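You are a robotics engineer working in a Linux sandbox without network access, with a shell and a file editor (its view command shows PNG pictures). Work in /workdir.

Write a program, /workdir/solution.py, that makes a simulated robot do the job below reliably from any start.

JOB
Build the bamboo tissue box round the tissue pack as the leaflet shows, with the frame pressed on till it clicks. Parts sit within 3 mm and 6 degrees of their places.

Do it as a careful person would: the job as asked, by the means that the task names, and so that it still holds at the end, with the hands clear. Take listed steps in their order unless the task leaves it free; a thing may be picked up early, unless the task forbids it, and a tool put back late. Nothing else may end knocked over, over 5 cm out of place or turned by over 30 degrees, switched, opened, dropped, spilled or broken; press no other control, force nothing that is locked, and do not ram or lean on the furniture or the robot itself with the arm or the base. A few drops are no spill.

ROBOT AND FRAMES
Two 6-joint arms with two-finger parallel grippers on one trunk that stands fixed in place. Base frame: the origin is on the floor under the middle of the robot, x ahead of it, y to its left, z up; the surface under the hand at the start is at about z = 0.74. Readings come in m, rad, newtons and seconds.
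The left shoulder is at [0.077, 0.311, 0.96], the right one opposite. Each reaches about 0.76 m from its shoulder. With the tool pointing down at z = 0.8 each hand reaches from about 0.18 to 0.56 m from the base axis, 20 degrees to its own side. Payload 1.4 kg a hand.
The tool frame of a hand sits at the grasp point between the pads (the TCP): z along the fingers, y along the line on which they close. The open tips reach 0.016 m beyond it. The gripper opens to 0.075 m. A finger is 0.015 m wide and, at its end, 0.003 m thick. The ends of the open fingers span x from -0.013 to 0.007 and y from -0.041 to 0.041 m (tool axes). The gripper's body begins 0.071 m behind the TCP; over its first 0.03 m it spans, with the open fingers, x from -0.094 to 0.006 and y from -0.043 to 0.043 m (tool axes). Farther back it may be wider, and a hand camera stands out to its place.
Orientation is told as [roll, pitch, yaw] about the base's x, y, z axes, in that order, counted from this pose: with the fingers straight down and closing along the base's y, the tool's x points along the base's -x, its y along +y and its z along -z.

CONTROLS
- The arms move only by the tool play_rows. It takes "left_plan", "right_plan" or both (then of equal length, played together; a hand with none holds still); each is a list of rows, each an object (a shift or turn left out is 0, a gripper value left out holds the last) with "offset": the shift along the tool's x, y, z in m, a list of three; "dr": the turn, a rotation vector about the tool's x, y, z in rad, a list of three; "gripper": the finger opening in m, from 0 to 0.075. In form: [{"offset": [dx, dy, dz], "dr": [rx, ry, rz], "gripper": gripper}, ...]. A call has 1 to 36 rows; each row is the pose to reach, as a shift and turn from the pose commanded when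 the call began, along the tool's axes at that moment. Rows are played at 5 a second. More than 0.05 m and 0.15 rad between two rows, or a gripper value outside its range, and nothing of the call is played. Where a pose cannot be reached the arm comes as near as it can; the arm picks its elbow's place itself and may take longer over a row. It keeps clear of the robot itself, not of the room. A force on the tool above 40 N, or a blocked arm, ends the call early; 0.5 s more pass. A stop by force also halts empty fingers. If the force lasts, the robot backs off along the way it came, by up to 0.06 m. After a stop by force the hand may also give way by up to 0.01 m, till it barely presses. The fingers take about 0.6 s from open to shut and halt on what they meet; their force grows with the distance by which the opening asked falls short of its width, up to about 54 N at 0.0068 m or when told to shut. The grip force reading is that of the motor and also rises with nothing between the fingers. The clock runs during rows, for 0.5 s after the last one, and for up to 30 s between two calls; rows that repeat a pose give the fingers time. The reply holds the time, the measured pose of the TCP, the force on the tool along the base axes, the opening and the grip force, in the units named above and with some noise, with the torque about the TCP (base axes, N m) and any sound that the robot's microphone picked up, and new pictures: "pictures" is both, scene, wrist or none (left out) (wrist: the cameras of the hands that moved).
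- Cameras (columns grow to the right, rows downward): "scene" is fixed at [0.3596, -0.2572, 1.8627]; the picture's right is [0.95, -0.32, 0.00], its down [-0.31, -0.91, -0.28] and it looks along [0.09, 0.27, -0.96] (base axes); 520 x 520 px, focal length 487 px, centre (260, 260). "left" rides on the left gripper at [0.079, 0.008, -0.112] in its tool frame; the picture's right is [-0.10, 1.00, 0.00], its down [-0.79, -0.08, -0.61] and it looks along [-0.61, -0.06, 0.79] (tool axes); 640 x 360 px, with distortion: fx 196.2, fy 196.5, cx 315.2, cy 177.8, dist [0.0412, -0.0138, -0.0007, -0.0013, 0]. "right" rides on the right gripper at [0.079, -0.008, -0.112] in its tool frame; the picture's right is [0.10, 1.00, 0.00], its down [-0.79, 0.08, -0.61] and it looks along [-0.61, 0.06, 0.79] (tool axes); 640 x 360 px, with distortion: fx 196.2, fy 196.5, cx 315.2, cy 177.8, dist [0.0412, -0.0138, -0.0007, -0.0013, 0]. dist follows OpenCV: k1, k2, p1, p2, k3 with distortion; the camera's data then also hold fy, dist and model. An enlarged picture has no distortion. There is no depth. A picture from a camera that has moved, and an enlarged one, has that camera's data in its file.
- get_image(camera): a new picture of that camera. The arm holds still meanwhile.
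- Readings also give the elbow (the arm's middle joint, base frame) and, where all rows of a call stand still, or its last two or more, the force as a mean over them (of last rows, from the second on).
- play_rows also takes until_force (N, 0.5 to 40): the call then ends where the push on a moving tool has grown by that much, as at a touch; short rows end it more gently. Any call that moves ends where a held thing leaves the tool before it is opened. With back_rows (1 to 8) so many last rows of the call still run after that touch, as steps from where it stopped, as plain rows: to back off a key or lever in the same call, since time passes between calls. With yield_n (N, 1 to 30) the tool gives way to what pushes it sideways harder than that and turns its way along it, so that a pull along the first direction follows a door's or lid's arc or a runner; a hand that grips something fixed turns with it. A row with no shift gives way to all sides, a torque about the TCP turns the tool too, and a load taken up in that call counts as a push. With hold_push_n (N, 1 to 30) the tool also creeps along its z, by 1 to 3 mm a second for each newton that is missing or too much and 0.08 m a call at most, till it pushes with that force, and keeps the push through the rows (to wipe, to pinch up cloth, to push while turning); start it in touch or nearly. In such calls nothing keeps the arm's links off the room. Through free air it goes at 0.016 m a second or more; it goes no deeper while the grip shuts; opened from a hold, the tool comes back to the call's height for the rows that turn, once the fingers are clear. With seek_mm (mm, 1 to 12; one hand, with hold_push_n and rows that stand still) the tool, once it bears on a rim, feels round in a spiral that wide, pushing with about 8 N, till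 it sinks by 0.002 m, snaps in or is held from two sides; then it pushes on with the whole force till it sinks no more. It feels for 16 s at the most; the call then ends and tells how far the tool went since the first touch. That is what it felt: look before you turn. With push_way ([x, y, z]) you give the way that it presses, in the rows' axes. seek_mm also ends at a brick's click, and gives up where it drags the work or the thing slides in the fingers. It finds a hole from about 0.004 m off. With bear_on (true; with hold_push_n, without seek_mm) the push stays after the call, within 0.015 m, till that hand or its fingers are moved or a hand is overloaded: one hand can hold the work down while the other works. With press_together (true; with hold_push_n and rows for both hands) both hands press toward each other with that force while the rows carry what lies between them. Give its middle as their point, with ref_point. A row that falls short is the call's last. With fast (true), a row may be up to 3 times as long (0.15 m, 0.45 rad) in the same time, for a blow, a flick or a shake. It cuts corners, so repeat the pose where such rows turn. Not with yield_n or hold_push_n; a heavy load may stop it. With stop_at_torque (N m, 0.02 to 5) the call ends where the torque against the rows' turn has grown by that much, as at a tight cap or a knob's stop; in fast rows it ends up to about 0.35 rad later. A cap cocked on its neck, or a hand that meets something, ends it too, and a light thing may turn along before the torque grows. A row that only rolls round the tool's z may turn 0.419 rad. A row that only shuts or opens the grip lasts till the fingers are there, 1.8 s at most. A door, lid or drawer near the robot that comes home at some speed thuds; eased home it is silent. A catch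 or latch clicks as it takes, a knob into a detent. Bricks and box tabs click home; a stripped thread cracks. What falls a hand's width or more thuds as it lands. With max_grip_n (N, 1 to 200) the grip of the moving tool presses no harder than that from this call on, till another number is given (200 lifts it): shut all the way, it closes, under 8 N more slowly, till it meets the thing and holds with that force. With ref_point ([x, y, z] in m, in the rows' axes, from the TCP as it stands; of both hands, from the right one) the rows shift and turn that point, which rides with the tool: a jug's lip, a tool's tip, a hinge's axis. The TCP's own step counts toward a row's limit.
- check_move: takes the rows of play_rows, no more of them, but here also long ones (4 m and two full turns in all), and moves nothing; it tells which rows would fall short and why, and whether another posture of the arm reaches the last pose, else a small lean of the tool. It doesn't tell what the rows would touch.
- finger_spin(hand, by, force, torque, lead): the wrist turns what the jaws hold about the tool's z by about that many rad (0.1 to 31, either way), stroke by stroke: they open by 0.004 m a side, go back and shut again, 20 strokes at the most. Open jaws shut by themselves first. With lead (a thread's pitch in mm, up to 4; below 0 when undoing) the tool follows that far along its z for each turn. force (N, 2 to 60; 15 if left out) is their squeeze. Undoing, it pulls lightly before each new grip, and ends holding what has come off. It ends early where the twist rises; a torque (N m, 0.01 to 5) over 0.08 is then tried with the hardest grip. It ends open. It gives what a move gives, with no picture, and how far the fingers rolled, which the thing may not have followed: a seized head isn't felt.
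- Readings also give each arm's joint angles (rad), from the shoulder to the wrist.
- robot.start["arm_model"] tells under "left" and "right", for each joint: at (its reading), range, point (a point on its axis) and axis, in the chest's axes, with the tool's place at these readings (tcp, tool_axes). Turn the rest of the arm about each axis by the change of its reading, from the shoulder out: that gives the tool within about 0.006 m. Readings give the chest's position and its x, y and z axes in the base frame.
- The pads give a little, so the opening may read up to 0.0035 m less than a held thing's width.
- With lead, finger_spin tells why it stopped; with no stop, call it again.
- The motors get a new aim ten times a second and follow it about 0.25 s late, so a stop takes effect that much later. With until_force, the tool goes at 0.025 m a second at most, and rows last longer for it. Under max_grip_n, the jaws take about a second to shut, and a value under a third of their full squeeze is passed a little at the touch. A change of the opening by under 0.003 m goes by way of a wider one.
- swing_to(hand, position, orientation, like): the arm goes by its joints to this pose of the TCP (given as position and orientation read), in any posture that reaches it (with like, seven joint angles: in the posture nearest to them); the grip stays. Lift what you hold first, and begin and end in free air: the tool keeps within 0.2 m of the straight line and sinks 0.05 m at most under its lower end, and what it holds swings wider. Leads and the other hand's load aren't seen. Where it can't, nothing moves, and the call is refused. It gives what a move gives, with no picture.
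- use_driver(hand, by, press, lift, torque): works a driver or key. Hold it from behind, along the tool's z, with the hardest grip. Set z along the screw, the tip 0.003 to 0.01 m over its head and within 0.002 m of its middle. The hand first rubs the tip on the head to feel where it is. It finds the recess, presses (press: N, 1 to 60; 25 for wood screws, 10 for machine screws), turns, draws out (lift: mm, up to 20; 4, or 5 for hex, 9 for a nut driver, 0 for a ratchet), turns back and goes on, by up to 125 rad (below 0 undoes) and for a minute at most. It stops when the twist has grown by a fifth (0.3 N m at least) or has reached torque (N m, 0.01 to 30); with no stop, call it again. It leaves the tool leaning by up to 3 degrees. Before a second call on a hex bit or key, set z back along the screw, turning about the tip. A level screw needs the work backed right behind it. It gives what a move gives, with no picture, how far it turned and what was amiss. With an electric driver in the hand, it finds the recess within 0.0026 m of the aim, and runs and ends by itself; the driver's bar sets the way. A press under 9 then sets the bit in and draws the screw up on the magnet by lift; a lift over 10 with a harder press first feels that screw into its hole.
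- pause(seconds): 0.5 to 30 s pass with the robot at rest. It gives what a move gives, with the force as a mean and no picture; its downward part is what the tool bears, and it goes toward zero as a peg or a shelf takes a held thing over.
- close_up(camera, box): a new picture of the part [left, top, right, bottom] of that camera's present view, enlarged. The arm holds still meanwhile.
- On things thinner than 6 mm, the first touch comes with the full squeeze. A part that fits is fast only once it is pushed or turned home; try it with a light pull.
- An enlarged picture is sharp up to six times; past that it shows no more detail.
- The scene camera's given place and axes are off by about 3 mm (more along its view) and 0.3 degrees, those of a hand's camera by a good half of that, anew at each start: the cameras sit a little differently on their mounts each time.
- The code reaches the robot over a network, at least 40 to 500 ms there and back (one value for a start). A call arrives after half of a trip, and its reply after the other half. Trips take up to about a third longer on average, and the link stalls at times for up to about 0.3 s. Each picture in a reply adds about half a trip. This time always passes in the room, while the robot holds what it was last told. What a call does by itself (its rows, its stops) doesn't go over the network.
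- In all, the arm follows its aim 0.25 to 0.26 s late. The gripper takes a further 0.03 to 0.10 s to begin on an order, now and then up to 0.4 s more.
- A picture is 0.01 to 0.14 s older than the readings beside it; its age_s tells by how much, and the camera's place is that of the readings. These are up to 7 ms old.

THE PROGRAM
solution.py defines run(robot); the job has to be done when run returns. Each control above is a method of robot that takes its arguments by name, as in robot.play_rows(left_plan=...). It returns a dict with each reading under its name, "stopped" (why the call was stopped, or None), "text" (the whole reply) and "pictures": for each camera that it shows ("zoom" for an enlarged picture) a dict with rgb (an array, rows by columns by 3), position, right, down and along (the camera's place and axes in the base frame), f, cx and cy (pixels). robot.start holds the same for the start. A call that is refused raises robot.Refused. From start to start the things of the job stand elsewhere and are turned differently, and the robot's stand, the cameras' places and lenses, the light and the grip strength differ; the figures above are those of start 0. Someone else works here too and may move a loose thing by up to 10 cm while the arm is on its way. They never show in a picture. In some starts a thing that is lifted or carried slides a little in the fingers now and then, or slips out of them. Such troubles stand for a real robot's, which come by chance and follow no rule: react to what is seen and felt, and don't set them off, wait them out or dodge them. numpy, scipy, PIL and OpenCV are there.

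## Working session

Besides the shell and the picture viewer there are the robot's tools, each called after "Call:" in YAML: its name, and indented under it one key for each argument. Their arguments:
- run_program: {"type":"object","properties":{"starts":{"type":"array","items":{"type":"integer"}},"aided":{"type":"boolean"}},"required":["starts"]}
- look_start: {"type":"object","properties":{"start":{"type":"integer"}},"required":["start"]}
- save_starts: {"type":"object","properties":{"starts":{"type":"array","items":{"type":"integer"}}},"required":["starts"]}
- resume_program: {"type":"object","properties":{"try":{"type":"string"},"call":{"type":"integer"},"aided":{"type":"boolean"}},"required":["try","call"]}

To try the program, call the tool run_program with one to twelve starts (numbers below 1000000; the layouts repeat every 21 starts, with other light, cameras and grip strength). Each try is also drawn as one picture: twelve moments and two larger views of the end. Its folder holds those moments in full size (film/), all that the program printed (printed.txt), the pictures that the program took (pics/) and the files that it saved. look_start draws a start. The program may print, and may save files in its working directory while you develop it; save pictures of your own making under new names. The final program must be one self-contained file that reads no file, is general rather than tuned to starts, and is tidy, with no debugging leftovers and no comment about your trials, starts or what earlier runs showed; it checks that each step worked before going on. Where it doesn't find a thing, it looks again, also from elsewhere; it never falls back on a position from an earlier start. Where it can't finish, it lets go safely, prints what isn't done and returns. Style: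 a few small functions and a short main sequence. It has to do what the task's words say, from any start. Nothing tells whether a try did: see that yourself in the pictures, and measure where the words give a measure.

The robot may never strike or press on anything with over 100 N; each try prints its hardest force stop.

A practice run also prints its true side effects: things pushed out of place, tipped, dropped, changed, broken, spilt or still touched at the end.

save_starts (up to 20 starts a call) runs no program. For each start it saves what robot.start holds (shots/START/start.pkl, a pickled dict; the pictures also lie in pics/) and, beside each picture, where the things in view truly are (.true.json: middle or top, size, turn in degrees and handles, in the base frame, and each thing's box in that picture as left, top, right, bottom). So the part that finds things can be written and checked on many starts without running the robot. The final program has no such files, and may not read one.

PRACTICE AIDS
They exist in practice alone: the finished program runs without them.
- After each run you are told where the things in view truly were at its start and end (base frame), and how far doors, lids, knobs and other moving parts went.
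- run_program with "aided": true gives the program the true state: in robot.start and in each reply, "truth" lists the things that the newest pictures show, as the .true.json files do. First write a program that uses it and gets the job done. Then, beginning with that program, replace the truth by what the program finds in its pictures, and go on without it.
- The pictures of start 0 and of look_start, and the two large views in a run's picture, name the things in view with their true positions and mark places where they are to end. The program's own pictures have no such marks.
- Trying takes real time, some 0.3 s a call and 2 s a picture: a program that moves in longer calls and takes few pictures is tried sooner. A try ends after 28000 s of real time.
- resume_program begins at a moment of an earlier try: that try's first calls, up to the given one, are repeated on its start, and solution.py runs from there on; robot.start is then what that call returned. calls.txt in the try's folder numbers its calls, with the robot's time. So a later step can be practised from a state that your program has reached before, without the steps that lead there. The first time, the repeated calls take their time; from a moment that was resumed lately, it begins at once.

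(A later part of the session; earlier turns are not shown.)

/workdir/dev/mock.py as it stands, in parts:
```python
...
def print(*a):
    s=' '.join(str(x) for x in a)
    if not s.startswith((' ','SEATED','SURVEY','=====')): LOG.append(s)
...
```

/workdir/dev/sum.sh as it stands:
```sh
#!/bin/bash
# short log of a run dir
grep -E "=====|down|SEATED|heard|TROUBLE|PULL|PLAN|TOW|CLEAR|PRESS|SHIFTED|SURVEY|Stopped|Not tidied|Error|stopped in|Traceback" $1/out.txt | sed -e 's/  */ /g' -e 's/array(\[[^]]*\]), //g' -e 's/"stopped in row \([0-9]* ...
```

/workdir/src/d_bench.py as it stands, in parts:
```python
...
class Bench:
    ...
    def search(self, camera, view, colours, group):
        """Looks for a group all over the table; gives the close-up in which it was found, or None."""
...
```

```bash
cd /workdir && for s in 32 33 34; do echo "######## $s"; dev/sum.sh runs/017_start$s 170 | cut -c1-1100 | head -14; done
```

```text
######## 32
«SURVEY missing []»   ('left', 0.0, 0.0) None « #66 t193.6 play_ l n5 {'until_force': 8} [0.2797, 0.0253, 0.7727] F [-1.9, 1.8, 0.6] gap 0.0054 56.0 [STOP5]» « #67 t194.8 play_ l n1 {'until_force': 8} [0.2807, 0.025, 0.7726] F [0.7, -2.2, 2.6] gap 0.0054 56.2 [STOP1]» 
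pack:   ('left', 0.04, 0.2) None -1/-1.0 -2/-0.9 S  True [ 0.6 -0.8 -1.1 -0.5 -0.4 0.2] 
post:   ('left', 0.0, 0.0) None 3/2.7 -2/0.4 S  True [ 0.1 -0.3 0.3 -0.7 0.4 0.5] 
post:   ('left', 0.0, 0.0) None 3/4.3 -2/1.0 S  True [-0.2 -0.8 -1. -0.3 -0. -0.2] 
post:   ('left', 0.0, 0.0) None 3/3.5 -2/2.2 S  True [ 1.1 -0.2 -1.7 -0. -0.1 -0.3] 
post:   ('left', 0.0, 0.0) None 3/2.3 -2/0.8 S  True [-0.4 0.1 -0.1 0.3 0.1 -0.1] 
plate:   None None «PULL left [-78. 0. 0.] 0.75»   None None «PULL left [-75.34 -20.19 0. ] 0.75»   None None «PULL left [-75.34 -20.19 0. ] 0.75»   None None «PULL left [-36.71 9.84 0. ] 0.55»   ('left', 0.44, 0.2) None «SHIFTED board» «TROUBLE the board is not where it was» «SURVEY missing ['board']» «TROUBLE the way is out of reach» «SURVEY missing ['board']» «TROUBLE the way is out of reach» «SURVEY missing ['board']» «TROUBLE the way is out of reach» «SURVEY missing ['board']» «TROUBLE the way is out of reach» «SURVEY missing ['board']» «TROUBLE the way is out of reach» «SURVEY missing ['board']» «TROUBLE the way is out of reach» «SURVEY missing ['board']» «TROUBLE the way is out of reach» «Stopped, as the way is out of reach. Not done: lay the press plate, slide in the short panels, slide in the long panels, set the frame, press the frame home, set the lid.» « #304 t731.4 play_ l n5 {'until_force': 8} [0.3239, 0.4756, 0.7567] F [-1.4, 0.1, -0.5] gap 0.0127 55.9 [STOP5]» « #305 t732.8 play_ l n2 {'until_force': 8} [0.3239, 0.4758, 0.7565] F [-0.3, -0.6, 1.2] gap 0.0127 56.6 [STO
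######## 33
«SURVEY missing []»   ('left', 0.0, 0.0) None « #70 t193.8 play_ l n5 {'until_force': 8} [0.2744, 0.0048, 0.7789] F [2.5, -1.9, 3.0] gap 0.0054 57.2 [STOP5]» « #71 t194.9 play_ l n2 {'until_force': 8} [0.2748, 0.0051, 0.7787] F [0.2, -0.1, 2.7] gap 0.0054 57.1 [STOP2]» 
pack:   ('left', 0.49, 0.7) None -1/0.1 -2/-0.3 S  True [ 1.6 0.2 -0.6 0.1 0.1 -0. ] 
post:   ('left', 0.0, 0.0) None 3/4.4 -2/-0.3 S  True [ 0.3 -0.1 -0.2 -0.5 0.3 0.2] 
post:   ('left', 0.0, 0.0) None 3/3.4 -2/-0.2 S  True [ 0.7 -0.3 0.1 -0.4 -0.8 0.5] 
post:   ('left', 0.0, 0.0) None 3/3.9 -2/-0.5 S  True [ 1. -0.1 -2. -0.1 -0.2 -0.5] 
post:   ('left', 0.04, 0.2) None 3/3.4 -2/-0.1 S  True [-0.3 0.7 -0.6 0.1 -0.1 -0.1] 
plate:   ('left', 0.0, 0.0) None -2/-0.1 -2/-0.1 -2/0.3 -2/0.3 S  True [ 0.9 -1.3 -0.9 -0.1 -0. -0.1] 
short:   ('right', 0.17, 0.2) None 69/84.8 69/82.7 69/79.9 69/78.6 69/77.9 69/78.0 69/77.8 69/77.5 « #290 t552.2 play_ r n2 [0.2493, -0.0338, 0.9182] F [0.6, -0.5, 12.8] gap 0.0031 56.7 ['stops so far: 1, the hardest at 40 N', 'stopped in row 2 (right hand): the force o» 69/86.5 « #297 t559.5 play_ r n2 [0.2463, -0.0345, 0.9165] F [-0.6, -1.1, 6.4] gap 0.0029 57.4 ['stops so far: 2, the hardest at 45 N', 'stopped in row 2 (right hand): the force o» 69/87.9 69/75.2 69/75.1 «TROUBLE the short does not go in» «SURVEY missing []» 
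short: 69/83.4 69/82.7 69/80.7 69/78.9 69/78.1 69/77.8 69/76.8 69/76.5 69/75.9 69/76.7 69/76.4 69/76.5 «TROUBLE the short does not go in» «SURVEY missing []» 
short: 69/81.3 69/81.5 69/81.2 69/80.6 69/79.1 69/78.9 69/78.9 69/76.5 69/76.1 69/76.5 69/76.4 69/76.3 «TROUBLE the short does not go in» «SURVEY missing []» 
short: 69/83.2 69/83.2 69/81.3 69/79.0 69/78.3 69/77.2 69/77.2 69/76.5 69/76.2 69/76.3 69/76.5 69/76.0 «TROUBLE the short does not go in» «SURVEY missing []» 
short: 69/83.3 69/83.3 69/80.6 69/79.8 69/77.3 69/77.1 69/76.6 69/76.1 69/76.0 69/76.4 69/76.3 69/76.3 «TROUBLE the short does not go in» «SURVEY missing []» 
short: 69/82.7 69/82.7 69/80.9 69/78.9 69/78.3 69/78.7 69/78.6 69/77.0 69/76.3 69/76.9 69/76.7 69/76.6 «TROUBLE the short does not go in» «SURVEY missing []» 
short: 69/82.2 69/82.1 69/81.4 69/79.6 69/77.7 69/76.9 69/77.4 69/76.9 69/76.1 69/76.3 69/76.0 69/76.0 «TROUBLE the short does not go in» «SURVEY missing []» 
######## 34
«SURVEY missing []»   ('right', 0.0, 0.0) None 
pack:   ('left', 0.0, 0.0) None -1/0.5 -2/-0.7 S  True [ 0.6 0.4 -0.9 -0.2 -0.1 -0.1] 
post:   ('left', 0.0, 0.0) None 3/5.0 -2/0.0 S  True [-0.4 -0.1 -1.1 -0.4 -0.4 -0.4] 
post:   ('left', 0.0, 0.0) None 3/3.1 -2/-0.1 S  True [ 0.8 0.4 0.7 -0.4 -0.6 -0. ] 
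post:   ('left', 0.1, 0.2) None 3/4.0 -2/-0.1 S  True [ 0.9 3.9 1.9 0.3 -0.5 0. ] S  True [ 0.7 2.4 2.2 -0.7 -0.4 -0.3] 
post:   ('left', 0.39, 0.4) None 3/3.6 -2/-0.2 S  True [-1. 1.6 0.8 -0.2 0. 0.4] 
plate:   None None «PULL left [-67.55 39. 0. ] 0.8» « #205 t481.3 play_ l n20 {'until_force': 20} [0.685, 0.1089, 0.7598] F [-2.5, 0.8, 0.4] gap 0.0002 37.0 ['stopped in row 14 (left hand): the held thing left the tool; the»   None None «PULL left [-65.68 17.6 0. ] 0.75»   ('left', 0.9, 0.8) ('left', 0.86, 0.8) « #239 t565.6 play_ l n6 {'until_force': 8} [0.4326, 0.2547, 0.7543] F [-0.5, 0.2, -0.4] gap 0.0127 51.3 [STOP6]» « #240 t566.9 play_ l n2 {'until_force': 8} [0.4336, 0.2539, 0.7542] F [1.8, -0.9, -0.8] gap 0.0127 50.7 [STOP2]»   ('left', 0.0, 0.0) None -2/-1.2 -2/-1.2 S  False [ 0. 0. 0. -0. -0. -0.] S  False [ 0. 0. 0. -0. -0. -0.] «TROUBLE the plate does not sit in its place» «SURVEY missing ['plate']» «TROUBLE the way is out of reach» «SURVEY missing ['plate']» «TROUBLE the way is out of reach» «SURVEY missing ['plate']» «TROUBLE the way is out of reach» «SURVEY missing ['plate']» «TROUBLE the way is out of reach» «SURVEY missing ['plate']» «TROUBLE the way is out of reach» «SURVEY missing ['plate']» «TROUBLE the way is out of reach» «SURVEY missing ['plate']» «TROUBLE the
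```

```bash
cd /workdir && for s in 29 ; do echo "######## $s"; dev/sum.sh runs/017_start$s 170 | cut -c1-900 | head -24; done;  for s in 23 25 35 40 ; do echo "######## $s"; dev/sum.sh runs/017_start$s 60 | sed 's/S  True \[[^]]*\]/S/g' | tr '\n' ' ' | sed 's/  */ /g' | cut -c1-2200; echo; done
```

```text
######## 29
«SURVEY missing []» «CLEAR plate [ 0.38 -0.2 ]»   None None «PULL left [-55.15 55.15 0. ] 0.6»   ('left', 1.46, 0.95) ('left', 1.28, 0.95) « #98 t311.4 play_ l n4 {'until_force': 8} [0.3867, 0.4724, 0.7748] F [1.9, 1.3, -2.0] gap 0.005 55.2 [STOP4]» « #99 t312.7 play_ l n1 {'until_force': 8} [0.3872, 0.4726, 0.7741] F [-0.9, -0.7, -1.4] gap 0.005 55.2 [STOP1]»   ('left', 0.0, 0.0) None « #121 t360.1 play_ l n5 {'until_force': 8} [0.2744, 0.0238, 0.7764] F [1.6, -0.7, 0.9] gap 0.0052 54.8 [STOP5]» « #122 t361.4 play_ l n2 {'until_force': 8} [0.2741, 0.0238, 0.7761] F [-2.2, 1.8, 0.1] gap 0.0052 55.6 [STOP2]» 
pack:   ('left', 0.33, 0.4) None -1/-0.3 -2/-1.2 S  True [ 0.6 0.4 -1. -0.1 -0.4 0.1] 
post:   ('left', 0.0, 0.0) None 3/3.9 -2/0.2 S  True [ 0.1 -0.1 -0.6 -0.5 0.3 0. ] 
post:   ('left', 0.0, 0.0) None 3/2.6 -2/-0.4 S  True [ 0.5 -0.2 0.2 -0.5 -0.5 0.2] 
post:   ('left', 0.0, 0.0) None 3/3.0 -2/-0.0 S  True [ 1.3 -0.4 -1.8 -0.1 -0.2 -0.3] 
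post:   ('left', 0.0, 0.0) None 3/3.5 -2/0.1 S  True [-0.2 0.1 -0.3 0.3 -0.1 -0.2] 
plate:   ('right', 0.0, 0.0) None -2/-0.2 -2/-0.2 -2/0.7 -2/0.8 -2/-0.0 -2/-0.0 S  True [ 0. -0.4 -1.4 0.2 -0.3 -0.1] 
short:   ('right', 0.16, 0.4) None «SHIFTED short» 69/77.6 69/77.4 69/76.7 69/76.7 69/76.5 69/76.6 69/76.5 69/76.3 69/76.3 69/75.9 69/76.6 69/76.3 «TROUBLE the short does not go in» «SURVEY missing []» 
short: 69/76.1 69/75.5 69/75.7 «SHIFTED short» 69/73.8 69/74.7 69/74.3 69/74.0 69/73.7 69/73.9 69/73.9 69/74.1 69/74.0 «TROUBLE the short does not go in» «SURVEY missing []» 
short: «SHIFTED short» 69/73.8 69/75.0 69/74.6 69/74.6 69/73.8 69/73.9 69/74.6 69/74.0 69/74.4 «SHIFTED short» 69/71.7 « #478 t1010.0 play_ r n18 {'until_force': 15} [0.242, -0.0317, 0.9153] F [-1.3, -2.3, 1.9] gap 0.0026 54.9 [STOP4]» -2/69.7 69/70.3 « #484 t1017.7 play_ r n18 {'until_force': 15} [0.2409, -0.0294, 0.9168] F [-0.3, -2.6, 1.1] gap 0.0026 55.1 [STOP3]» -2/70.3 69/69.9 « #490 t1025.5 play_ r n18 {'until_force': 15} [0.2417, -0.0293, 0.9168] F [-1.9, -3.2, 1.5] gap 0.0026 54.8 [STOP3]» -2/70.4 «TROUBLE the short does not go in» «SURVEY missing []» 
short: 69/70.9 « #505 t1069.8 play_ r n18 {'until_force': 15} [0.2396, -0.0266, 0.86] F [-2.4, -2.9, 0.9] gap 0.0026 55.2 ['heard: thud, thud', STOP17]» -2/12.9 69/70.4 « #511 t1083.3 play_ r n18 {'until_force': 15} [0.2403, -0.0269, 0.86] F [0.3, 0.9, 1.7] gap 0.0026 54.8 [STOP18]» -2/12.9 69/69.7 « #517 t1096.8 play_ r n18 {'until_force': 15} [0.2405, -0.0264, 0.8599] F [-1.5, -1.3, 2.1] gap 0.0026 54.8 [STOP18]» -2/12.9 «SHIFTED board» 69/69.8 « #525 t1117.2 play_ r n18 {'until_force': 15} [0.2403, -0.0269, 0.86] F [-0.4, -1.0, 3.4] gap 0.0026 55.2 [STOP18]» -2/13.0 69/69.7 « #531 t1130.6 play_ r n18 {'until_force': 15} [0.2401, -0.0276, 0.8596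] F [-1.6, -1.9, 1.7] gap 0.0026 54.6 [STOP17]» -2/12.9 69/70.4 « #537 t1144.0 play_ r n18 {'until_force': 15} [0.2401, -0.0273, 0.86] F [-0.8, -1.2, 0.8] gap 0.0026 54.6 [STOP17]» -2/13.3 69/70.5 « #545 t1161.3 play_ r n18 {'until_force': 15} [
short: 69/70.6 « #592 t1279.8 play_ r n18 {'until_force': 15} [0.2405, -0.0273, 0.8597] F [-1.9, -1.5, 1.3] gap 0.0026 55.1 [STOP18]» -2/13.2 69/70.2 « #598 t1293.2 play_ r n18 {'until_force': 15} [0.2396, -0.0278, 0.8593] F [-1.7, -3.0, 2.3] gap 0.0026 55.5 [STOP17]» -2/13.0 69/69.2 « #604 t1306.6 play_ r n18 {'until_force': 15} [0.2396, -0.0287, 0.8593] F [-2.4, -0.8, 1.0] gap 0.0026 55.0 [STOP18]» -2/12.7 69/70.0 « #612 t1324.0 play_ r n18 {'until_force': 15} [0.2402, -0.0288, 0.8592] F [-0.5, -0.1, 1.2] gap 0.0026 55.6 [STOP18]» -2/13.0 69/70.5 « #618 t1337.3 play_ r n18 {'until_force': 15} [0.2415, -0.0282, 0.8592] F [-2.3, -2.5, 2.4] gap 0.0026 55.4 [STOP18]» -2/12.8 69/70.1 « #624 t1350.8 play_ r n18 {'until_force': 15} [0.2409, -0.0282, 0.8591] F [-0.2, -2.0, -0.1] gap 0.0026 55.4 [STOP18]» -2/12.9 69/71.8 « #632 t1368.0 play_ r n18 {'until_force': 15} [0.2404, -0.0283, 0.8589] F
short: «SHIFTED board» 69/71.3 « #679 t1486.7 play_ r n18 {'until_force': 15} [0.2416, -0.0272, 0.8592] F [-1.1, -2.5, 1.9] gap 0.0026 55.0 [STOP17]» -2/12.5 69/69.7 « #685 t1500.2 play_ r n18 {'until_force': 15} [0.24, -0.0287, 0.8594] F [-1.2, -1.4, 0.0] gap 0.0026 55.0 [STOP18]» -2/13.2 69/70.2 « #691 t1513.6 play_ r n18 {'until_force': 15} [0.2403, -0.0268, 0.8592] F [-0.8, -2.1, 1.5] gap 0.0026 55.2 [STOP18]» -2/12.4 69/70.1 « #699 t1530.8 play_ r n18 {'until_force': 15} [0.2396, -0.0275, 0.8591] F [-0.8, -1.3, 1.2] gap 0.0026 55.5 [STOP18]» -2/12.4 69/69.3 « #705 t1544.4 play_ r n18 {'until_force': 15} [0.2404, -0.0262, 0.8594] F [-0.7, -1.9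, 0.4] gap 0.0026 54.7 [STOP17]» -2/12.5 69/71.3 « #711 t1557.8 play_ r n18 {'until_force': 15} [0.2394, -0.0283, 0.8592] F [-0.8, -0.7, 0.8] gap 0.0026 55.0 [STOP18]» -2/12.7 69/69.9 « #719 t1575.2 play_ r n18 {'until_force': 15} [0.2415, -0.02
short: 69/69.6 « #766 t1695.4 play_ r n18 {'until_force': 15} [0.2418, -0.0283, 0.8592] F [0.5, 1.3, 2.3] gap 0.0026 54.6 [STOP18]» -2/12.9 69/70.9 « #772 t1708.8 play_ r n18 {'until_force': 15} [0.2413, -0.0283, 0.859] F [-2.2, -1.2, 3.3] gap 0.0026 55.1 [STOP18]» -2/12.9 69/70.6 « #778 t1722.2 play_ r n18 {'until_force': 15} [0.2419, -0.0284, 0.8589] F [-1.1, -1.8, 1.4] gap 0.0026 54.9 [STOP18]» -2/12.5 69/71.0 « #786 t1740.4 play_ r n18 {'until_force': 15} [0.2407, -0.0281, 0.8591] F [-0.8, -1.1, 0.8] gap 0.0026 55.1 [STOP18]» -2/12.2 69/70.9 « #792 t1754.1 play_ r n18 {'until_force': 15} [0.241, -0.027, 0.8595] F [-1.3, -1.6, 1.2] gap 0.0026 54.7 [STOP18]» -2/12.6 69/69.7 « #798 t1767.6 play_ r n18 {'until_force': 15} [0.2417, -0.0268, 0.8591] F [-0.6, -0.3, 2.0] gap 0.0026 55.3 [STOP18]» -2/12.4 69/70.2 « #806 t1784.9 play_ r n18 {'until_force': 15} [0.2407, -0.029, 0.859] F [-0.5, 
short: 69/69.9 « #853 t1906.2 play_ r n18 {'until_force': 15} [0.2413, -0.0273, 0.859] F [0.0, -2.1, 0.3] gap 0.0026 55.1 [STOP18]» -2/12.7 69/70.3 « #859 t1919.7 play_ r n18 {'until_force': 15} [0.2404, -0.027, 0.8587] F [-0.5, -0.6, 1.2] gap 0.0026 54.6 [STOP18]» -2/12.3 69/70.2 « #865 t1933.3 play_ r n18 {'until_force': 15} [0.241, -0.0275, 0.8587] F [-2.3, -2.1, 1.9] gap 0.0026 55.4 [STOP18]» -2/12.5 69/70.4 « #873 t1950.7 play_ r n18 {'until_force': 15} [0.2418, -0.027, 0.8588] F [-1.7, -0.5, 0.7] gap 0.0026 54.9 [STOP18]» -2/12.2 69/69.4 « #879 t1964.4 play_ r n18 {'until_force': 15} [0.2402, -0.0287, 0.8588] F [-1.3, -0.8, 0.6] gap 0.0026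 55.2 [STOP18]» -2/12.4 69/70.4 « #885 t1978.0 play_ r n18 {'until_force': 15} [0.2408, -0.0257, 0.8588] F [-1.3, -2.3, -0.2] gap 0.0026 55.5 [STOP18]» -2/12.4 69/70.5 « #893 t1996.3 play_ r n18 {'until_force': 15} [0.2408, -0.0275, 0.8588] F [-1.
######## 23
«SURVEY missing []» ('right', 0.0, 0.0) None pack: ('right', 1.11, 0.95) ('right', 0.76, 0.8) ('right', 0.0, 0.0) None -1/-0.3 -2/-1.0 S post: ('left', 0.0, 0.0) None 3/4.9 -2/1.7 S post: ('left', 0.04, 0.2) None 3/3.5 -2/-0.1 S post: ('left', 0.16, 0.4) None 3/4.4 -2/-0.7 S post: ('left', 0.16, 0.4) None 3/2.8 -2/0.7 S plate: None None «PULL left [-39. 67.55 0. ] 0.75» None None «PULL left [-67.55 39. 0. ] 0.75» None None «PULL left [-33.94 33.94 0. ] 0.55» None None «PULL left [-26.87 26.87 0. ] 0.55» None None «PULL left [-19.8 19.8 0. ] 0.55» ('left', 0.71, 0.2) ('left', 0.71, 0.2) «TROUBLE the plate slipped out» « #294 t613.9 play_ l n26 [0.425, 0.3774, 0.7751] F [0.2, 0.2» «TROUBLE stopped in row 1 (left hand): the held thing left th» «SURVEY missing []» plate: ('left', 0.0, 0.0) None -2/-0.1 -2/-0.1 S short: ('right', 0.0, 0.0) None 69/69.9 -2/0.8 S short: ('right', 0.0, 0.0) None 69/70.6 -2/0.8 S long: ('right', 0.0, 0.0) None 69/70.0 -2/0.4 S long: ('right', 0.0, 0.0) None 69/71.4 -2/0.9 S frame: ('right', 0.06, 0.2) None 3/4.4 « #446 t924.2 play_ r n2 {'until_force': 15} [0.3396, -0.0308» -2/0.2 S lid: None None «PULL left [-67.55 39. 0. ] 1.02» None None «PULL left [-75.34 20.19 0. ] 0.8» ('left', 0.99, 0.7) ('left', 0.99, 0.7) ('left', 0.0, 0.0) None 0/0.7 -2/0.1 S 

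######## 25
«SURVEY missing []» ('left', 0.0, 0.0) None « #64 t191.2 play_ l n5 {'until_force': 8} [0.2808, 0.0254, 0» « #65 t192.5 play_ l n2 {'until_force': 8} [0.2813, 0.0255, 0» pack: ('left', 0.0, 0.0) None -1/-0.5 -2/-1.1 S post: ('left', 0.0, 0.0) None 3/3.9 -2/-0.7 S post: ('left', 0.0, 0.0) None 3/3.5 -2/0.1 S post: ('left', 0.0, 0.0) None 3/4.6 -2/0.8 S post: ('left', 0.04, 0.2) None 3/2.9 -2/-0.5 S plate: None None «PULL left [-75.34 20.19 0. ] 1.02» None None «PULL left [-65.68 -17.6 0. ] 0.55» «TROUBLE the way is out of reach» «SURVEY missing []» plate: None None «PULL left [-75.34 -20.19 0. ] 0.75» ('left', 0.68, 0.2) None -2/0.4 -2/0.4 S short: ('right', 0.3, 0.55) None 69/70.9 -2/1.0 S short: ('right', 0.49, 0.7) None 69/68.7 -2/-0.3 S long: ('right', 0.9, 0.95) ('right', 0.9, 0.95) 8/9.4 -2/-0.6 S ('right', 0.3, 0.55) None 69/70.6 -2/0.1 S long: None ('right', 1.56, 0.95) 8/11.3 -2/-0.4 S ('right', 0.3, 0.55) None 69/70.5 -2/-0.1 S frame: ('right', 0.0, 0.0) None 3/4.4 -2/1.3 S «PRESS 0 0.0495» « #441 t994.2 play_ l n12 [0.2729, 0.0395, 0.8583] F [-3.3, -» lid: ('left', 0.99, 0.7) ('left', 0.99, 0.7) « #459 t1034.5 play_ l n5 {'until_force': 8} [0.3776, 0.2039,» « #460 t1035.8 play_ l n1 {'until_force': 8} [0.3781, 0.2035,» ('left', 0.0, 0.0) None 0/1.1 -2/-0.0 S 

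######## 35
«SURVEY missing []» ('left', 0.0, 0.0) None pack: ('left', 0.0, 0.0) None -1/-0.6 -2/-1.4 S post: ('left', 0.0, 0.0) None 3/3.2 -2/-0.2 S post: ('left', 0.0, 0.0) None 3/4.9 -2/1.3 S post: ('left', 0.0, 0.0) None 3/8.9 3/7.7 3/3.4 -2/-0.3 S post: ('left', 0.0, 0.0) None 3/3.0 -2/-0.1 S plate: ('left', 0.0, 0.0) None -2/-0.7 -2/-0.7 S short: ('right', 0.06, 0.2) None 69/70.1 -2/1.0 S short: ('left', 0.77, 0.8) ('left', 0.77, 0.8) 8/13.1 8/10.4 -2/0.5 S ('right', 0.12, 0.2) None 69/68.5 -2/-0.3 S long: ('left', 0.98, 0.95) ('left', 0.9, 0.95) 8/9.0 -2/0.9 S ('right', 0.13, 0.0) None 69/70.1 -2/0.8 S long: None ('left', 1.35, 0.95) 8/8.7 -2/-0.3 S ('right', 0.13, 0.0) None 69/75.1 69/70.1 -2/1.5 S frame: ('right', 0.0, 0.0) None 3/3.6 « #453 t914.8 play_ r n2 {'until_force': 15} [0.2522, 0.0506,» -2/0.0 S lid: ('left', 0.83, 0.55) ('left', 0.83, 0.55) « #475 t962.4 play_ l n5 {'until_force': 8} [0.3444, 0.4415, » « #476 t963.5 play_ l n1 {'until_force': 8} [0.3445, 0.4408, » ('left', 0.0, 0.0) None 0/2.8 -2/0.5 S 

######## 40
«SURVEY missing []» ('left', 0.3, 0.55) None « #64 t173.2 play_ l n5 {'until_force': 8} [0.2845, 0.0162, 0» « #65 t174.2 play_ l n1 {'until_force': 8} [0.2838, 0.0157, 0» pack: ('left', 0.04, 0.2) None -1/-0.9 -2/-1.0 S post: ('left', 0.0, 0.0) None 3/3.1 -2/-0.6 S post: ('left', 0.0, 0.0) None 3/7.2 3/3.8 -2/-0.5 S post: ('left', 0.0, 0.0) None 3/4.3 -2/0.2 S post: ('left', 0.0, 0.0) None 3/3.9 -2/1.3 S plate: ('left', 0.0, 0.0) None -2/-0.2 -2/-0.1 S short: ('right', 0.04, 0.2) None 69/69.5 -2/1.5 S short: ('right', 0.16, 0.4) None 69/69.2 -2/0.3 S long: ('right', 0.58, 0.7) None 69/69.6 -2/0.3 S long: None None «TOW right [-29. 7.8 0. 0. 0. 0. ]» «TROUBLE the fingers did not close on the rack» «SURVEY missing []» long: None None «TOW right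 [-29. 7.8 0. 0. 0. 0. ]» «TROUBLE the fingers did not close on the rack» «SURVEY missing []» long: None None «TOW right [-30. 0. 0. 0. 0. 0.]» None ('right', 1.08, 0.95) 8/14.5 8/14.9 8/14.8 8/14.2 8/14.1 8/10.9 -2/0.5 S ('right', 0.0, 0.0) None 69/74.0 69/71.1 -2/2.1 S frame: ('right', 0.0, 0.0) None 3/3.2 « #442 t847.3 play_ r n2 {'until_force': 15} [0.2783, 0.0219,» -2/0.1 S lid: ('left', 0.73, 0.4) ('left', 1.03, 0.7) « #464 t896.6 play_ l n5 {'until_force': 8} [0.4623, 0.1235, » « #465 t897.7 play_ l n1 {'until_force': 8} [0.4632, 0.1241, » ('left', 0.0, 0.0) None 0/1.4 -2/0.5 S 
```

```bash
cd /workdir && sh() { sed -e 's/"stopped in row \([0-9]*\) ([a-z ]*): the force on the tool changed[^"]*"/STOP\1/' -e 's/  */ /g' | cut -c1-230; }; echo "#### 21"; grep -n "" runs/017_start21/out.txt | sed -n '/PLAN pack (/,+42p' | sh; echo "#### 23"; grep -B16 -A6 "plate slipped" runs/017_start23/out.txt | sh
```

```text
#### 21
78:PLAN pack ('left', 2.01, array([-24.32, 0. , 36.36]), 0.95) ('left', 1.57, array([-24.32, 0. , 36.36]), 0.95)
79: #85 t240.4 play_ l n26 [0.6352, 0.1541, 0.8937] F [0.6, 0.4, -0.9] gap 0.0709 0.1 
80: look019 l tool [-0.9 -1.7 -0.3 0. -0.1 -0.1] | pack 0.97/64 [ 1.4 0.2 -0. -0. 0. 0. ]
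81: #88 t245.0 play_ l n8 [0.6529, 0.1525, 0.8054] F [-0.9, 0.7, 0.4] gap 0.0709 0.0 
82: wide pack 0.78 0.78 1.4 [-1.5 0. 1.4 0. 0.1 0.1]
83: look020 l tool [-0.8 0.2 -0.5 -0.1 -0. 0. ] | pack 0.78/65 [ 0. -1.7 0. -0. -0. 0. ]
84: #91 t249.3 play_ l n2 [0.6538, 0.1502, 0.8005] F [-5.6, -0.4, 1.6] gap 0.0709 0.2 
85: #92 t251.3 play_ l n7 {'until_force': 12} [0.6534, 0.1484, 0.7776] F [-4.7, 0.6, 1.2] gap 0.0709 0.0 
86: at [-0.1 -0.8 1.5 -0.1 -0.1 -0.1]
87: #93 t253.2 play_ l n1 {'max_grip_n': 20} [0.6535, 0.1494, 0.7767] F [0.2, 0.5, -0.1] gap 0.0576 16.5 
88: #94 t254.7 play_ l n2 [0.6528, 0.149, 0.7834] F [4.9, -0.6, -1.5] gap 0.0576 15.9 
89: wide pack 0.64 0.64 -0.3 [-0.6 -0.1 -0.3 0.1 -0.4 -0.1]
90: look021 l tool [ 0.1 -0.7 0.2 0.1 -0.1 0. ] | pack 0.64/30 [-0.1 0.1 0.2 0.1 0.1 -0. ] || inhand true [-1.2 -5.5 22.7] est [-4.5 -0. 26.8] tilt 0
91: #97 t259.7 play_ l n36 [0.6312, 0.1585, 0.914] F [-4.4, -0.7, -0.4] gap 0.0399 0.0 ['stopped in row 7 (left hand): the held thing left the tool; the commanded pose is now the measured one']
92:TROUBLE the pack slipped out
93: #98 t268.1 play_ l n36 [0.0182, 0.5703, 0.9749] F [-0.2, 1.3, 0.3] gap 0.0002 41.9 
94: #99 t268.9 swing l n0 [0.0218, 0.5731, 0.9749] F [-0.2, -3.4, -1.6] gap 0.0002 41.7 
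95:still frame 0.95 [ 0.6 -1.3 0. 0. -0. 0. ]
96:still lid 0.95 [ 0.4 -0.3 0. 0. -0. 0. ]
97:still stand 0.94 [-0.1 0. 0. 0. -0. -0.1]
98:still rack 0.89 [ 1.4 -1.2 0. 0. 0. -1.6]
99:still board 0.9 [-0.9 -2.1 0. -0. 0. -0.2]
100:still plate 0.94 [-0.8 0.7 0. 0. 0. -0.2]
101:still pack 0.14 [ 0.4 -1. 0. 0. -0. 0.1]
102:search pack 0.56 0.44
103:search pack 0.43 0.28
104:SURVEY missing ['pack']
105:TROUBLE the way is out of reach
106:still frame 0.95 [ 0.5 -1.3 0. 0. -0. 0. ]
107:still lid 0.95 [ 0.4 -0.3 0. 0. -0. 0. ]
108:still stand 0.95 [-0.1 0.1 0. 0. -0. -0.1]
109:still rack 0.89 [ 1.3 -1.2 0. 0. 0. -1.6]
110:still board 0.9 [-0.9 -2.1 0. -0. 0. -0.2]
111:still plate 0.94 [-0.8 0.8 0. 0. 0. -0.1]
112:still pack 0.14 [ 0.4 -1. 0. -0. 0. 0.1]
113:search pack 0.57 0.44
114:search pack 0.43 0.29
115:SURVEY missing ['pack']
116:TROUBLE the way is out of reach
117:still frame 0.95 [ 0.6 -1.3 0. 0. -0. 0. ]
118:still lid 0.95 [ 0.4 -0.3 0. 0. -0. 0. ]
119:still stand 0.95 [-0.1 0.1 0. 0. -0. -0.1]
120:still rack 0.89 [ 1.3 -1.2 0. 0. 0. -1.6]
#### 23
 #277 t583.2 play_ l n7 {'until_force': 20} [0.6003, 0.4209, 0.7624] F [1.0, 0.1, -0.2] gap 0.0 43.4 
 #278 t584.6 play_ l n4 [0.5988, 0.4198, 0.7917] F [1.0, 0.3, -2.9] gap 0.0 43.2 
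 look065 l tool [-0.5 -1.1 -0.6 -0. -0. -0.2] | plate 0.98/134 [-3.4 6.6 -0. -0. -0. 4.2]
PLAN plate ('left', 0.71, array([ 1.79, -21. , 17.78]), 0.2) ('left', 0.71, array([ 1.79, -21. , 17.78]), 0.2)
 #281 t594.5 play_ l n29 [0.5675, 0.3935, 0.893] F [2.3, 0.7, -0.1] gap 0.0297 0.0 
 look066 l tool [ 0.3 0.3 0.5 -0. 0.1 0.2] | plate 0.96/128 [ 0.3 -0.6 0. -0. 0. -0.2]
 #284 t598.7 play_ l n9 [0.588, 0.396, 0.7882] F [2.1, 0.5, 1.2] gap 0.0297 0.0 
 look067 l tool [ 0.2 -0.3 -0.4 0.1 0.1 -0.1] | plate 0.95/128 [-0.2 0.2 -0. 0. -0. 0.2]
 #287 t601.2 play_ l n2 [0.5887, 0.3952, 0.7832] F [1.2, -0.7, 0.0] gap 0.0297 0.0 
 #288 t603.2 play_ l n7 {'until_force': 12} [0.5896, 0.3958, 0.7578] F [-6.0, -0.2, 0.2] gap 0.0297 0.0 
 at [ 0.5 -0.5 -0.1 0.2 -0. -0.1]
 #289 t604.3 play_ l n1 {'max_grip_n': 200} [0.5889, 0.3966, 0.7586] F [-2.2, 0.0, -0.5] gap 0.0129 58.9 
 #290 t605.3 play_ l n2 [0.5878, 0.3966, 0.7634] F [1.7, 0.6, -1.5] gap 0.0129 59.1 
 wide plate 0.92 0.93 16.7 [-0.7 0.3 -1. -0.3 -0.1 0.6]
 look068 l tool [0. 0. 0. 0. 0. 0.] | plate 0.92/100 [ 0.4 -0.7 0.6 0.1 -0.2 -0.6] || inhand true [-5. 23.5 12.6] est [-1.9 21.3 12.8] tilt 0
 #293 t613.0 play_ l n28 [0.425, 0.3773, 0.7748] F [-0.5, 1.2, 0.7] gap 0.0 45.5 
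TROUBLE the plate slipped out
 #294 t613.9 play_ l n26 [0.425, 0.3774, 0.7751] F [0.2, 0.2, 0.5] gap 0.0 45.6 ['stopped in row 1 (left hand): the held thing left the tool; the commanded pose is now the measured one']
TROUBLE stopped in row 1 (left hand): the held thing left the tool; the commanded pose is now the measured one
 #295 t620.0 play_ l n26 [0.015, 0.5817, 0.9736] F [-0.1, 2.9, 1.6] gap 0.0 45.2 
 #296 t620.8 swing l n0 [0.0143, 0.5805, 0.9726] F [-0.6, 2.2, 0.8] gap 0.0 45.0 
still frame 0.96 [-1. -1.9 0. -0. -0. -0.1]
still lid 0.94 [-0.3 -0.5 0. 0. 0. 0.2]
```

```bash
cd /workdir && sh() { sed -e 's/"stopped in row \([0-9]*\) ([a-z ]*): the force on the tool changed[^"]*"/STOP\1/' -e 's/  */ /g' | cut -c1-230; }; echo "#### 36"; sed -n '/PLAN board/,$p' runs/017_start36/out.txt | grep -v "^still" | sh | head -90
```

```text
#### 36
PLAN board ('right', 0.04, array([-1.79, 33. , 33.38]), 0.2) None
 #73 t203.5 play_ l n30 [0.0276, 0.5583, 0.9734] F [0.2, 1.6, 0.2] gap 0.0657 0.0 
 #74 t211.3 play_ r n32 [0.4623, -0.0781, 0.8928] F [1.4, 0.4, 0.3] gap 0.0215 0.0 
 look016 r tool [ 1.1 0.1 -1.3 -0.4 0.2 0.3] | board 0.97/151 [-0.2 0.3 0. -0. 0. -0.1]
 #77 t216.6 play_ r n8 [0.4627, -0.0768, 0.8049] F [-0.2, -0.7, 1.2] gap 0.0215 0.0 
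 look017 r tool [-0. 0.1 0.4 0.2 -0. 0.1] | board 0.96/199 [-0.3 -0. 0. 0. 0. -0.1]
 #80 t220.3 play_ r n2 [0.4622, -0.0771, 0.7967] F [0.5, 0.1, 0.5] gap 0.0215 0.0 
 #81 t222.5 play_ r n7 {'until_force': 12} [0.4609, -0.0775, 0.7729] F [0.8, 0.5, 0.5] gap 0.0215 0.1 
 at [-1.1 -0.2 0.2 0.1 -0.2 0.2]
 #82 t223.8 play_ r n1 {'max_grip_n': 200} [0.4613, -0.0778, 0.7726] F [1.2, 2.1, 1.1] gap 0.0055 52.9 
 #83 t225.2 play_ r n2 [0.4602, -0.0775, 0.7777] F [2.4, 1.3, -3.5] gap 0.0055 53.0 
 wide board 0.93 0.93 0.6 [ 0.3 0.2 -0.1 0.1 0. 0. ]
 look018 r tool [-1.8 0.2 0.6 -0.2 0.1 0. ] | board 0.93/198 [-0.3 -0. 0.1 -0.1 -0. -0. ] || inhand true [ 7.6 -36.8 23. ] est [ 2.1 -32.8 22.2] tilt 0
 #86 t233.2 play_ r n21 [0.276, 0.0142, 0.7867] F [-0.1, 0.8, 1.4] gap 0.0 41.4 
TROUBLE the board slipped out
 #87 t234.3 play_ r n33 [0.2755, 0.0143, 0.7872] F [-0.3, -0.4, 1.1] gap 0.0 40.7 ['stopped in row 1 (right hand): the held thing left the tool; the commanded pose is now the measured one']
TROUBLE stopped in row 1 (right hand): the held thing left the tool; the commanded pose is now the measured one
 #88 t242.6 play_ r n33 [0.0144, -0.5742, 0.9727] F [-0.8, -0.9, 0.3] gap 0.0 41.0 
 #89 t243.6 swing r n0 [0.0135, -0.5753, 0.9736] F [0.6, 1.4, -1.3] gap 0.0 40.2 
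SURVEY missing []
PLAN board ('left', 0.0, array([ 0. , 33. , 32.4]), 0.0) None
 #91 t259.4 play_ l n32 [0.2787, 0.0305, 0.8893] F [-0.6, 0.6, 1.0] gap 0.0215 0.1 
 look019 l tool [-1.9 -1. 13.6 -0.4 0.9 -0.1] | board 0.96/176 [-2.4 -2.6 0. 0. -0. 0.1]
 #94 t264.3 play_ l n7 [0.2785, 0.0297, 0.8029] F [-0.8, 0.3, 1.0] gap 0.0215 0.0 
 look020 l tool [-1.4 -0.7 1.4 0.7 -0.6 0. ] | board 0.84/221 [ 0.9 0.5 -0. -0. 0. -0.2]
 #97 t267.5 play_ l n2 [0.2794, 0.0306, 0.7952] F [-0.6, -0.2, 1.4] gap 0.0215 0.2 
 #98 t269.7 play_ l n7 {'until_force': 12} [0.2794, 0.0305, 0.7717] F [0.5, 0.0, 1.6] gap 0.0215 0.0 
 at [ 0.1 1.2 -0.2 0.5 -0.2 0.2]
 #99 t271.0 play_ l n1 {'max_grip_n': 200} [0.2792, 0.0305, 0.7718] F [0.0, 0.1, 3.3] gap 0.0053 53.0 
 #100 t272.2 play_ l n2 [0.2779, 0.0311, 0.7768] F [0.5, 0.5, -3.5] gap 0.0053 52.6 
 wide board 0.88 0.88 0.0 [ 0.2 0.1 -0.1 0.2 0.3 0. ]
 look021 l tool [0. 0. 0. 0. 0. 0.] | board 0.88/203 [-0.3 -0.1 0.1 -0.3 0. -0. ] || inhand true [ 3.5 -35.8 36. ] est [ 1. -32.8 21.3] tilt 0
 #103 t278.1 play_ l n11 [0.2815, 0.0344, 0.7715] F [-2.4, 1.7, 5.8] gap 0.0053 52.9 
 wide board 0.82 0.82 1.5 [ 0.5 -0.1 -0.7 0.6 0.9 0.1]
 look022 l tool [0. 0. 0. 0. 0. 0.] | board 0.82/203 [-0.3 -0.4 0.6 -1.1 0.1 -0.1] || inhand true [ 4. -36.5 34.5] est [ 1.1 -32.9 20.7] tilt 0
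 #106 t282.3 play_ l n5 {'until_force': 8} [0.2812, 0.0342, 0.7719] F [2.2, -1.5, 1.2] gap 0.0053 53.5 [STOP3]
TROUBLE something lies under the board
 #107 t288.7 play_ l n27 [0.2916, 0.459, 0.9195] F [0.2, 0.0, -1.6] gap 0.005 53.5 
 #108 t289.8 swing l n0 [0.2912, 0.4578, 0.9185] F [1.7, 0.2, -1.7] gap 0.005 52.7 
search plate 0.96 0.8
SURVEY missing []
 #111 t302.8 play_ l n26 [0.2794, 0.0338, 0.7739] F [0.4, 0.7, 5.9] gap 0.005 52.6 
 wide board 0.82 0.82 2.9 [ 0.7 -0.1 1.4 0.7 1.4 0.1]
 look023 l tool [0. 0. 0. 0. 0. 0.] | board 0.82/193 [-0.5 -0.5 -0.9 -1.1 0.7 -0. ] || inhand true [ 3.8 -36.3 36.6] est [ 1.3 -32.9 22.3] tilt 0
 #114 t306.8 play_ l n5 {'until_force': 8} [0.2785, 0.0332, 0.774] F [2.0, -0.9, 3.2] gap 0.005 53.4 [STOP3]
TROUBLE something lies under the board
 #115 t313.1 play_ l n27 [0.2913, 0.4605, 0.9203] F [-2.1, -1.0, -1.7] gap 0.005 52.7 
 #116 t314.2 swing l n0 [0.2906, 0.459, 0.9192] F [0.4, -0.1, -1.1] gap 0.005 53.2 
SURVEY missing []
 #118 t323.7 play_ l n26 [0.2787, 0.0318, 0.7749] F [0.0, 0.0, 0.0] gap 0.005 52.7 
 wide board 0.82 0.83 5.3 [ 0.7 -0. 1.7 0.5 1.3 0. ]
 look024 l tool [0. 0. 0. 0. 0. 0.] | board 0.82/194 [-0.6 -0.4 -1.2 -0.8 0.8 0.1] || inhand true [ 4.8 -36.5 36.9] est [ 1.2 -32.9 22.5] tilt 0
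 #121 t327.6 play_ l n5 {'until_force': 8} [0.2783, 0.0316, 0.774] F [0.7, -1.8, 1.2] gap 0.005 52.7 [STOP3]
TROUBLE something lies under the board
 #122 t334.0 play_ l n27 [0.291, 0.4591, 0.917] F [-0.3, -0.5, -3.0] gap 0.005 53.1 
 #123 t335.0 swing l n0 [0.291, 0.4586, 0.9186] F [-0.1, 0.4, -3.1] gap 0.005 52.7 
SURVEY missing []
 #125 t344.9 play_ l n26 [0.2806, 0.0329, 0.7742] F [-0.8, 1.9, 1.4] gap 0.005 53.2 
 wide board 0.81 0.82 8.4 [0.7 0.1 2. 0.3 1.4 0. ]
 look025 l tool [0. 0. 0. 0. 0. 0.] | board 0.81/192 [-0.7 -0.3 -1.5 -0.7 1.1 0. ] || inhand true [ 4.1 -35.6 37.9] est [ 1.3 -32.8 22.8] tilt 0
 #128 t348.9 play_ l n5 {'until_force': 8} [0.2798, 0.0323, 0.774] F [-1.3, 1.7, 1.3] gap 0.005 53.1 [STOP2]
TROUBLE something lies under the board
 #129 t355.1 play_ l n27 [0.2914, 0.4566, 0.9204] F [0.6, 0.0, -0.1] gap 0.0002 41.2 ['heard: thud']
TROUBLE the board slipped out
 #130 t356.1 play_ l n14 [0.2914, 0.4568, 0.9203] F [0.4, 0.4, 0.6] gap 0.0002 40.9 ['stopped in row 1 (left hand): the held thing left the tool; the commanded pose is now the measured one']
TROUBLE stopped in row 1 (left hand): the held thing left the tool; the commanded pose is now the measured one
Stopped, as stopped in row 1 (left hand): the held thing left the tool; the commanded pose is now the measured one. Not done: lay the floor board, set the tissue pack, plug in the posts, lay the press plate, slide in the short pan
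 #131 t360.0 play_ l n14 [0.0289, 0.5611, 0.959] F [-0.2, 4.1, 1.1] gap 0.0002 40.5 
 #132 t361.0 swing l n0 [0.0281, 0.5605, 0.9592] F [0.5, 0.5, -1.0] gap 0.0002 40.6 
real 648 cpu 87
```

```bash
cd /workdir && python3 - <<'EOF'
import re,glob
import numpy as np
for d in sorted(glob.glob('runs/017_*')):
    print('##',d)
    L=open(d+'/out.txt').read().split('\n'); cur=[];w=None
    out=[]
    for l in L:
        if l.startswith('   wide'): w=l
        if 'max_grip_n' in l and cur: out.append(cur); cur=[]
        if 'inhand' in l:
            m=re.search(r'true \[(.*?)\] est \[(.*?)\] tilt (\d+)',l); t=np.array(m[1].split(),float); e=np.array(m[2].split(),float)
            k=w.split()[1]; v=np.array(re.search(r'\[(.*)\]',w)[1].split(),float)
            cur.append((k,t[2]-e[2],int(m[3]),v[0],v[2],v[4],float(w.split()[3])-float(w.split()[2])))
    out.append(cur)
    print(' '.join(c[0][0]+':'+','.join(f'{x[1]:.0f}'+(f't{x[2]}' if x[2]>1 else '')+(f'({x[3]:.0f} {x[4]:.0f} {x[5]:.0f} +{x[6]:.2f})' if max(abs(x[3]),abs(x[4]))>1.6 or abs(x[5])>1.5 else '') for x in c[:5]) for c in out if c))
EOF
```

```text
## runs/017_start21
board:-1,2t4(0 3 0 +-0.01) pack:-4
## runs/017_start23
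board:0,1 pack:-1,-2 pack:1,-1,-1 post:-1(-2 0 -0 +-0.01),2(-3 3 -1 +0.01),2(-2 2 -0 +0.00) post:0,-0,0 post:1,1,-0(0 1 2 +0.01) post:1,1(2 2 1 +0.01),-0(2 2 1 +0.03) plate:-0 plate:17,5,-1 short:-0(-2 -0 -0 +0.00),1,1 short:-1(-2 0 -0 +0.00),0,0 long:-1(-2 -1 -0 +-0.01),-0(-2 -2 -0 +0.00),-1(-2 -1 -0 +0.00) long:-0,1(-2 -1 -0 +0.00),1 frame:0,1(0 3 -1 +0.00),1(0 3 -1 +-0.01) lid:3(-4 3 -1 +0.04),3(-4 3 -1 +0.05) lid:2,0,-0
## runs/017_start25
board:1,3 pack:1,-1,-1 post:-0,-1(-2 1 0 +0.00),-1(-2 1 0 +0.02) post:-1,-1,1 post:-0,0,1 post:-1,1,1 plate:0,1,0 short:2(-1 2 -1 +0.02),-1(2 -2 1 +-0.02),-0(4 -2 2 +-0.01) short:1(-2 2 -1 +-0.02),-2t2,-1(5 -3 2 +-0.05) long:0,-0(-2 -1 -1 +0.03),0 long:-0(-2 0 -1 +-0.01),1(3 -1 2 +-0.01),1(2 -1 1 +-0.01) long:0,0,0(2 -1 2 +0.00) long:-0(-2 0 -2 +-0.01),1(2 -1 0 +-0.02),0(2 -1 1 +-0.02) frame:0,1,0 lid:3,1 lid:0,0,-0
## runs/017_start26
board:0,3 pack:2,-2 pack:0(2 -0 -0 +-0.02),-1(2 -0 -0 +0.00),-1(2 -0 -0 +0.00) post:-0,0,1 post:0,1,1 post:0,-1,-1 post:-1,0,1 plate:1,1,-0
## runs/017_start28
board:1,-2t7(-0 10 0 +0.33) pack:1,-2,-2 post:-1(-0 2 1 +0.01),1(-0 2 -0 +-0.02),1(-0 2 -0 +-0.01) post:-0,1,1 post:0,0,1,-0 post:0,1,1 plate:0,2,1 short:-0,0,-0 short:-0,1,0 long:-1,-0,-1 long:-2,-2,-2 long:0,1,1 frame:-2,-3 frame:2,0,-1
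## runs/017_start29
plate:1,0 board:-1,2 board:2,2 pack:-1(-2 -2 0 +-0.01),-2(-2 -2 -0 +0.00),-1(-1 -2 -0 +-0.01) post:-0(-1 3 1 +0.04),1,1 post:0,0,1 post:1,0,1 post:-0(-1 3 1 +0.00),0,1 plate:1,-0,-1 short:20(12 -2 0 +0.15),5(2 -2 0 +0.01),-23(2 -2 0 +0.01),-13(-4 2 -5 +0.04),-21(-4 2 -5 +0.10)
## runs/017_start32
board:1,1 pack:1,-1,-1 post:-0,1,1 post:0,1(-2 4 1 +0.00),2(-1 3 -0 +-0.03) post:0,1(-0 4 -0 +0.02),3(-0 3 0 +0.02) post:-0(-2 3 1 +0.03),1(-2 0 -0 +0.01),2(-2 1 -0 +0.00) plate:1,0,2
## runs/017_start33
board:1,2 pack:3,-1,-0(0 -2 0 +0.01) post:-0(-1 2 1 +0.01),0,-0 post:0,-0,-0 post:0,-0(-0 2 0 +0.00),0(-1 2 -0 +0.01) post:0(-0 2 1 +0.01),1,1 plate:0,-0,-0 short:21,56,36(-1 0 -2 +0.04),29,30
## runs/017_start34
board:0,0t2 pack:0,-1,-2 post:0,-1,0 post:-0,0,-0 post:2,2(3 -6 -2 +-0.19),2 post:3,4,3 plate:4,3 plate:0,-1,-1
## runs/017_start35
board:1,2 pack:-0,-1,-2 post:-1,1,0 post:-0,0,1 post:0,-1,-1 post:-0(0 2 1 +-0.01),0,1 plate:1,-0,-0 short:-2,3,3 short:-5(-2 1 0 +0.03),-6,-6(-2 1 -0 +0.02) short:-2(-2 -0 0 +0.04),2(-2 -0 0 +0.02),2(-2 -0 -0 +0.00) long:-7,-7,-7 long:1,1,2 long:-6(-3 1 -1 +0.07),-5(-3 1 -1 +0.06),-6 long:-0,0,1 frame:2,0,0 lid:-5(-2 1 1 +0.04),-5(-2 1 1 +0.00) lid:1,-0,-1
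## runs/017_start36
plate:1,1 board:1 board:15,14,14,14(1 2 1 +0.01),15(1 2 1 +0.01)
## runs/017_start40
board:3,-2 pack:2,-2,-2 post:-0,-1,-0 post:-0,-1,-1 post:0,-0,1 post:0,0,2 plate:0,0,0 short:1(-2 3 -1 +-0.01),0(-2 0 -1 +0.04),0(-2 1 -1 +0.07) short:-0(-0 2 -1 +0.01),-3,-3 long:-1(-1 0 -2 +0.01),4,4 long:0,1(-0 2 -1 +0.00),1(-2 0 -0 +0.00),0 long:0,1(-2 -1 -1 +0.02),1(-0 -3 -1 +0.00) frame:0,0,-0 lid:3,7 lid:1,-0,1
```

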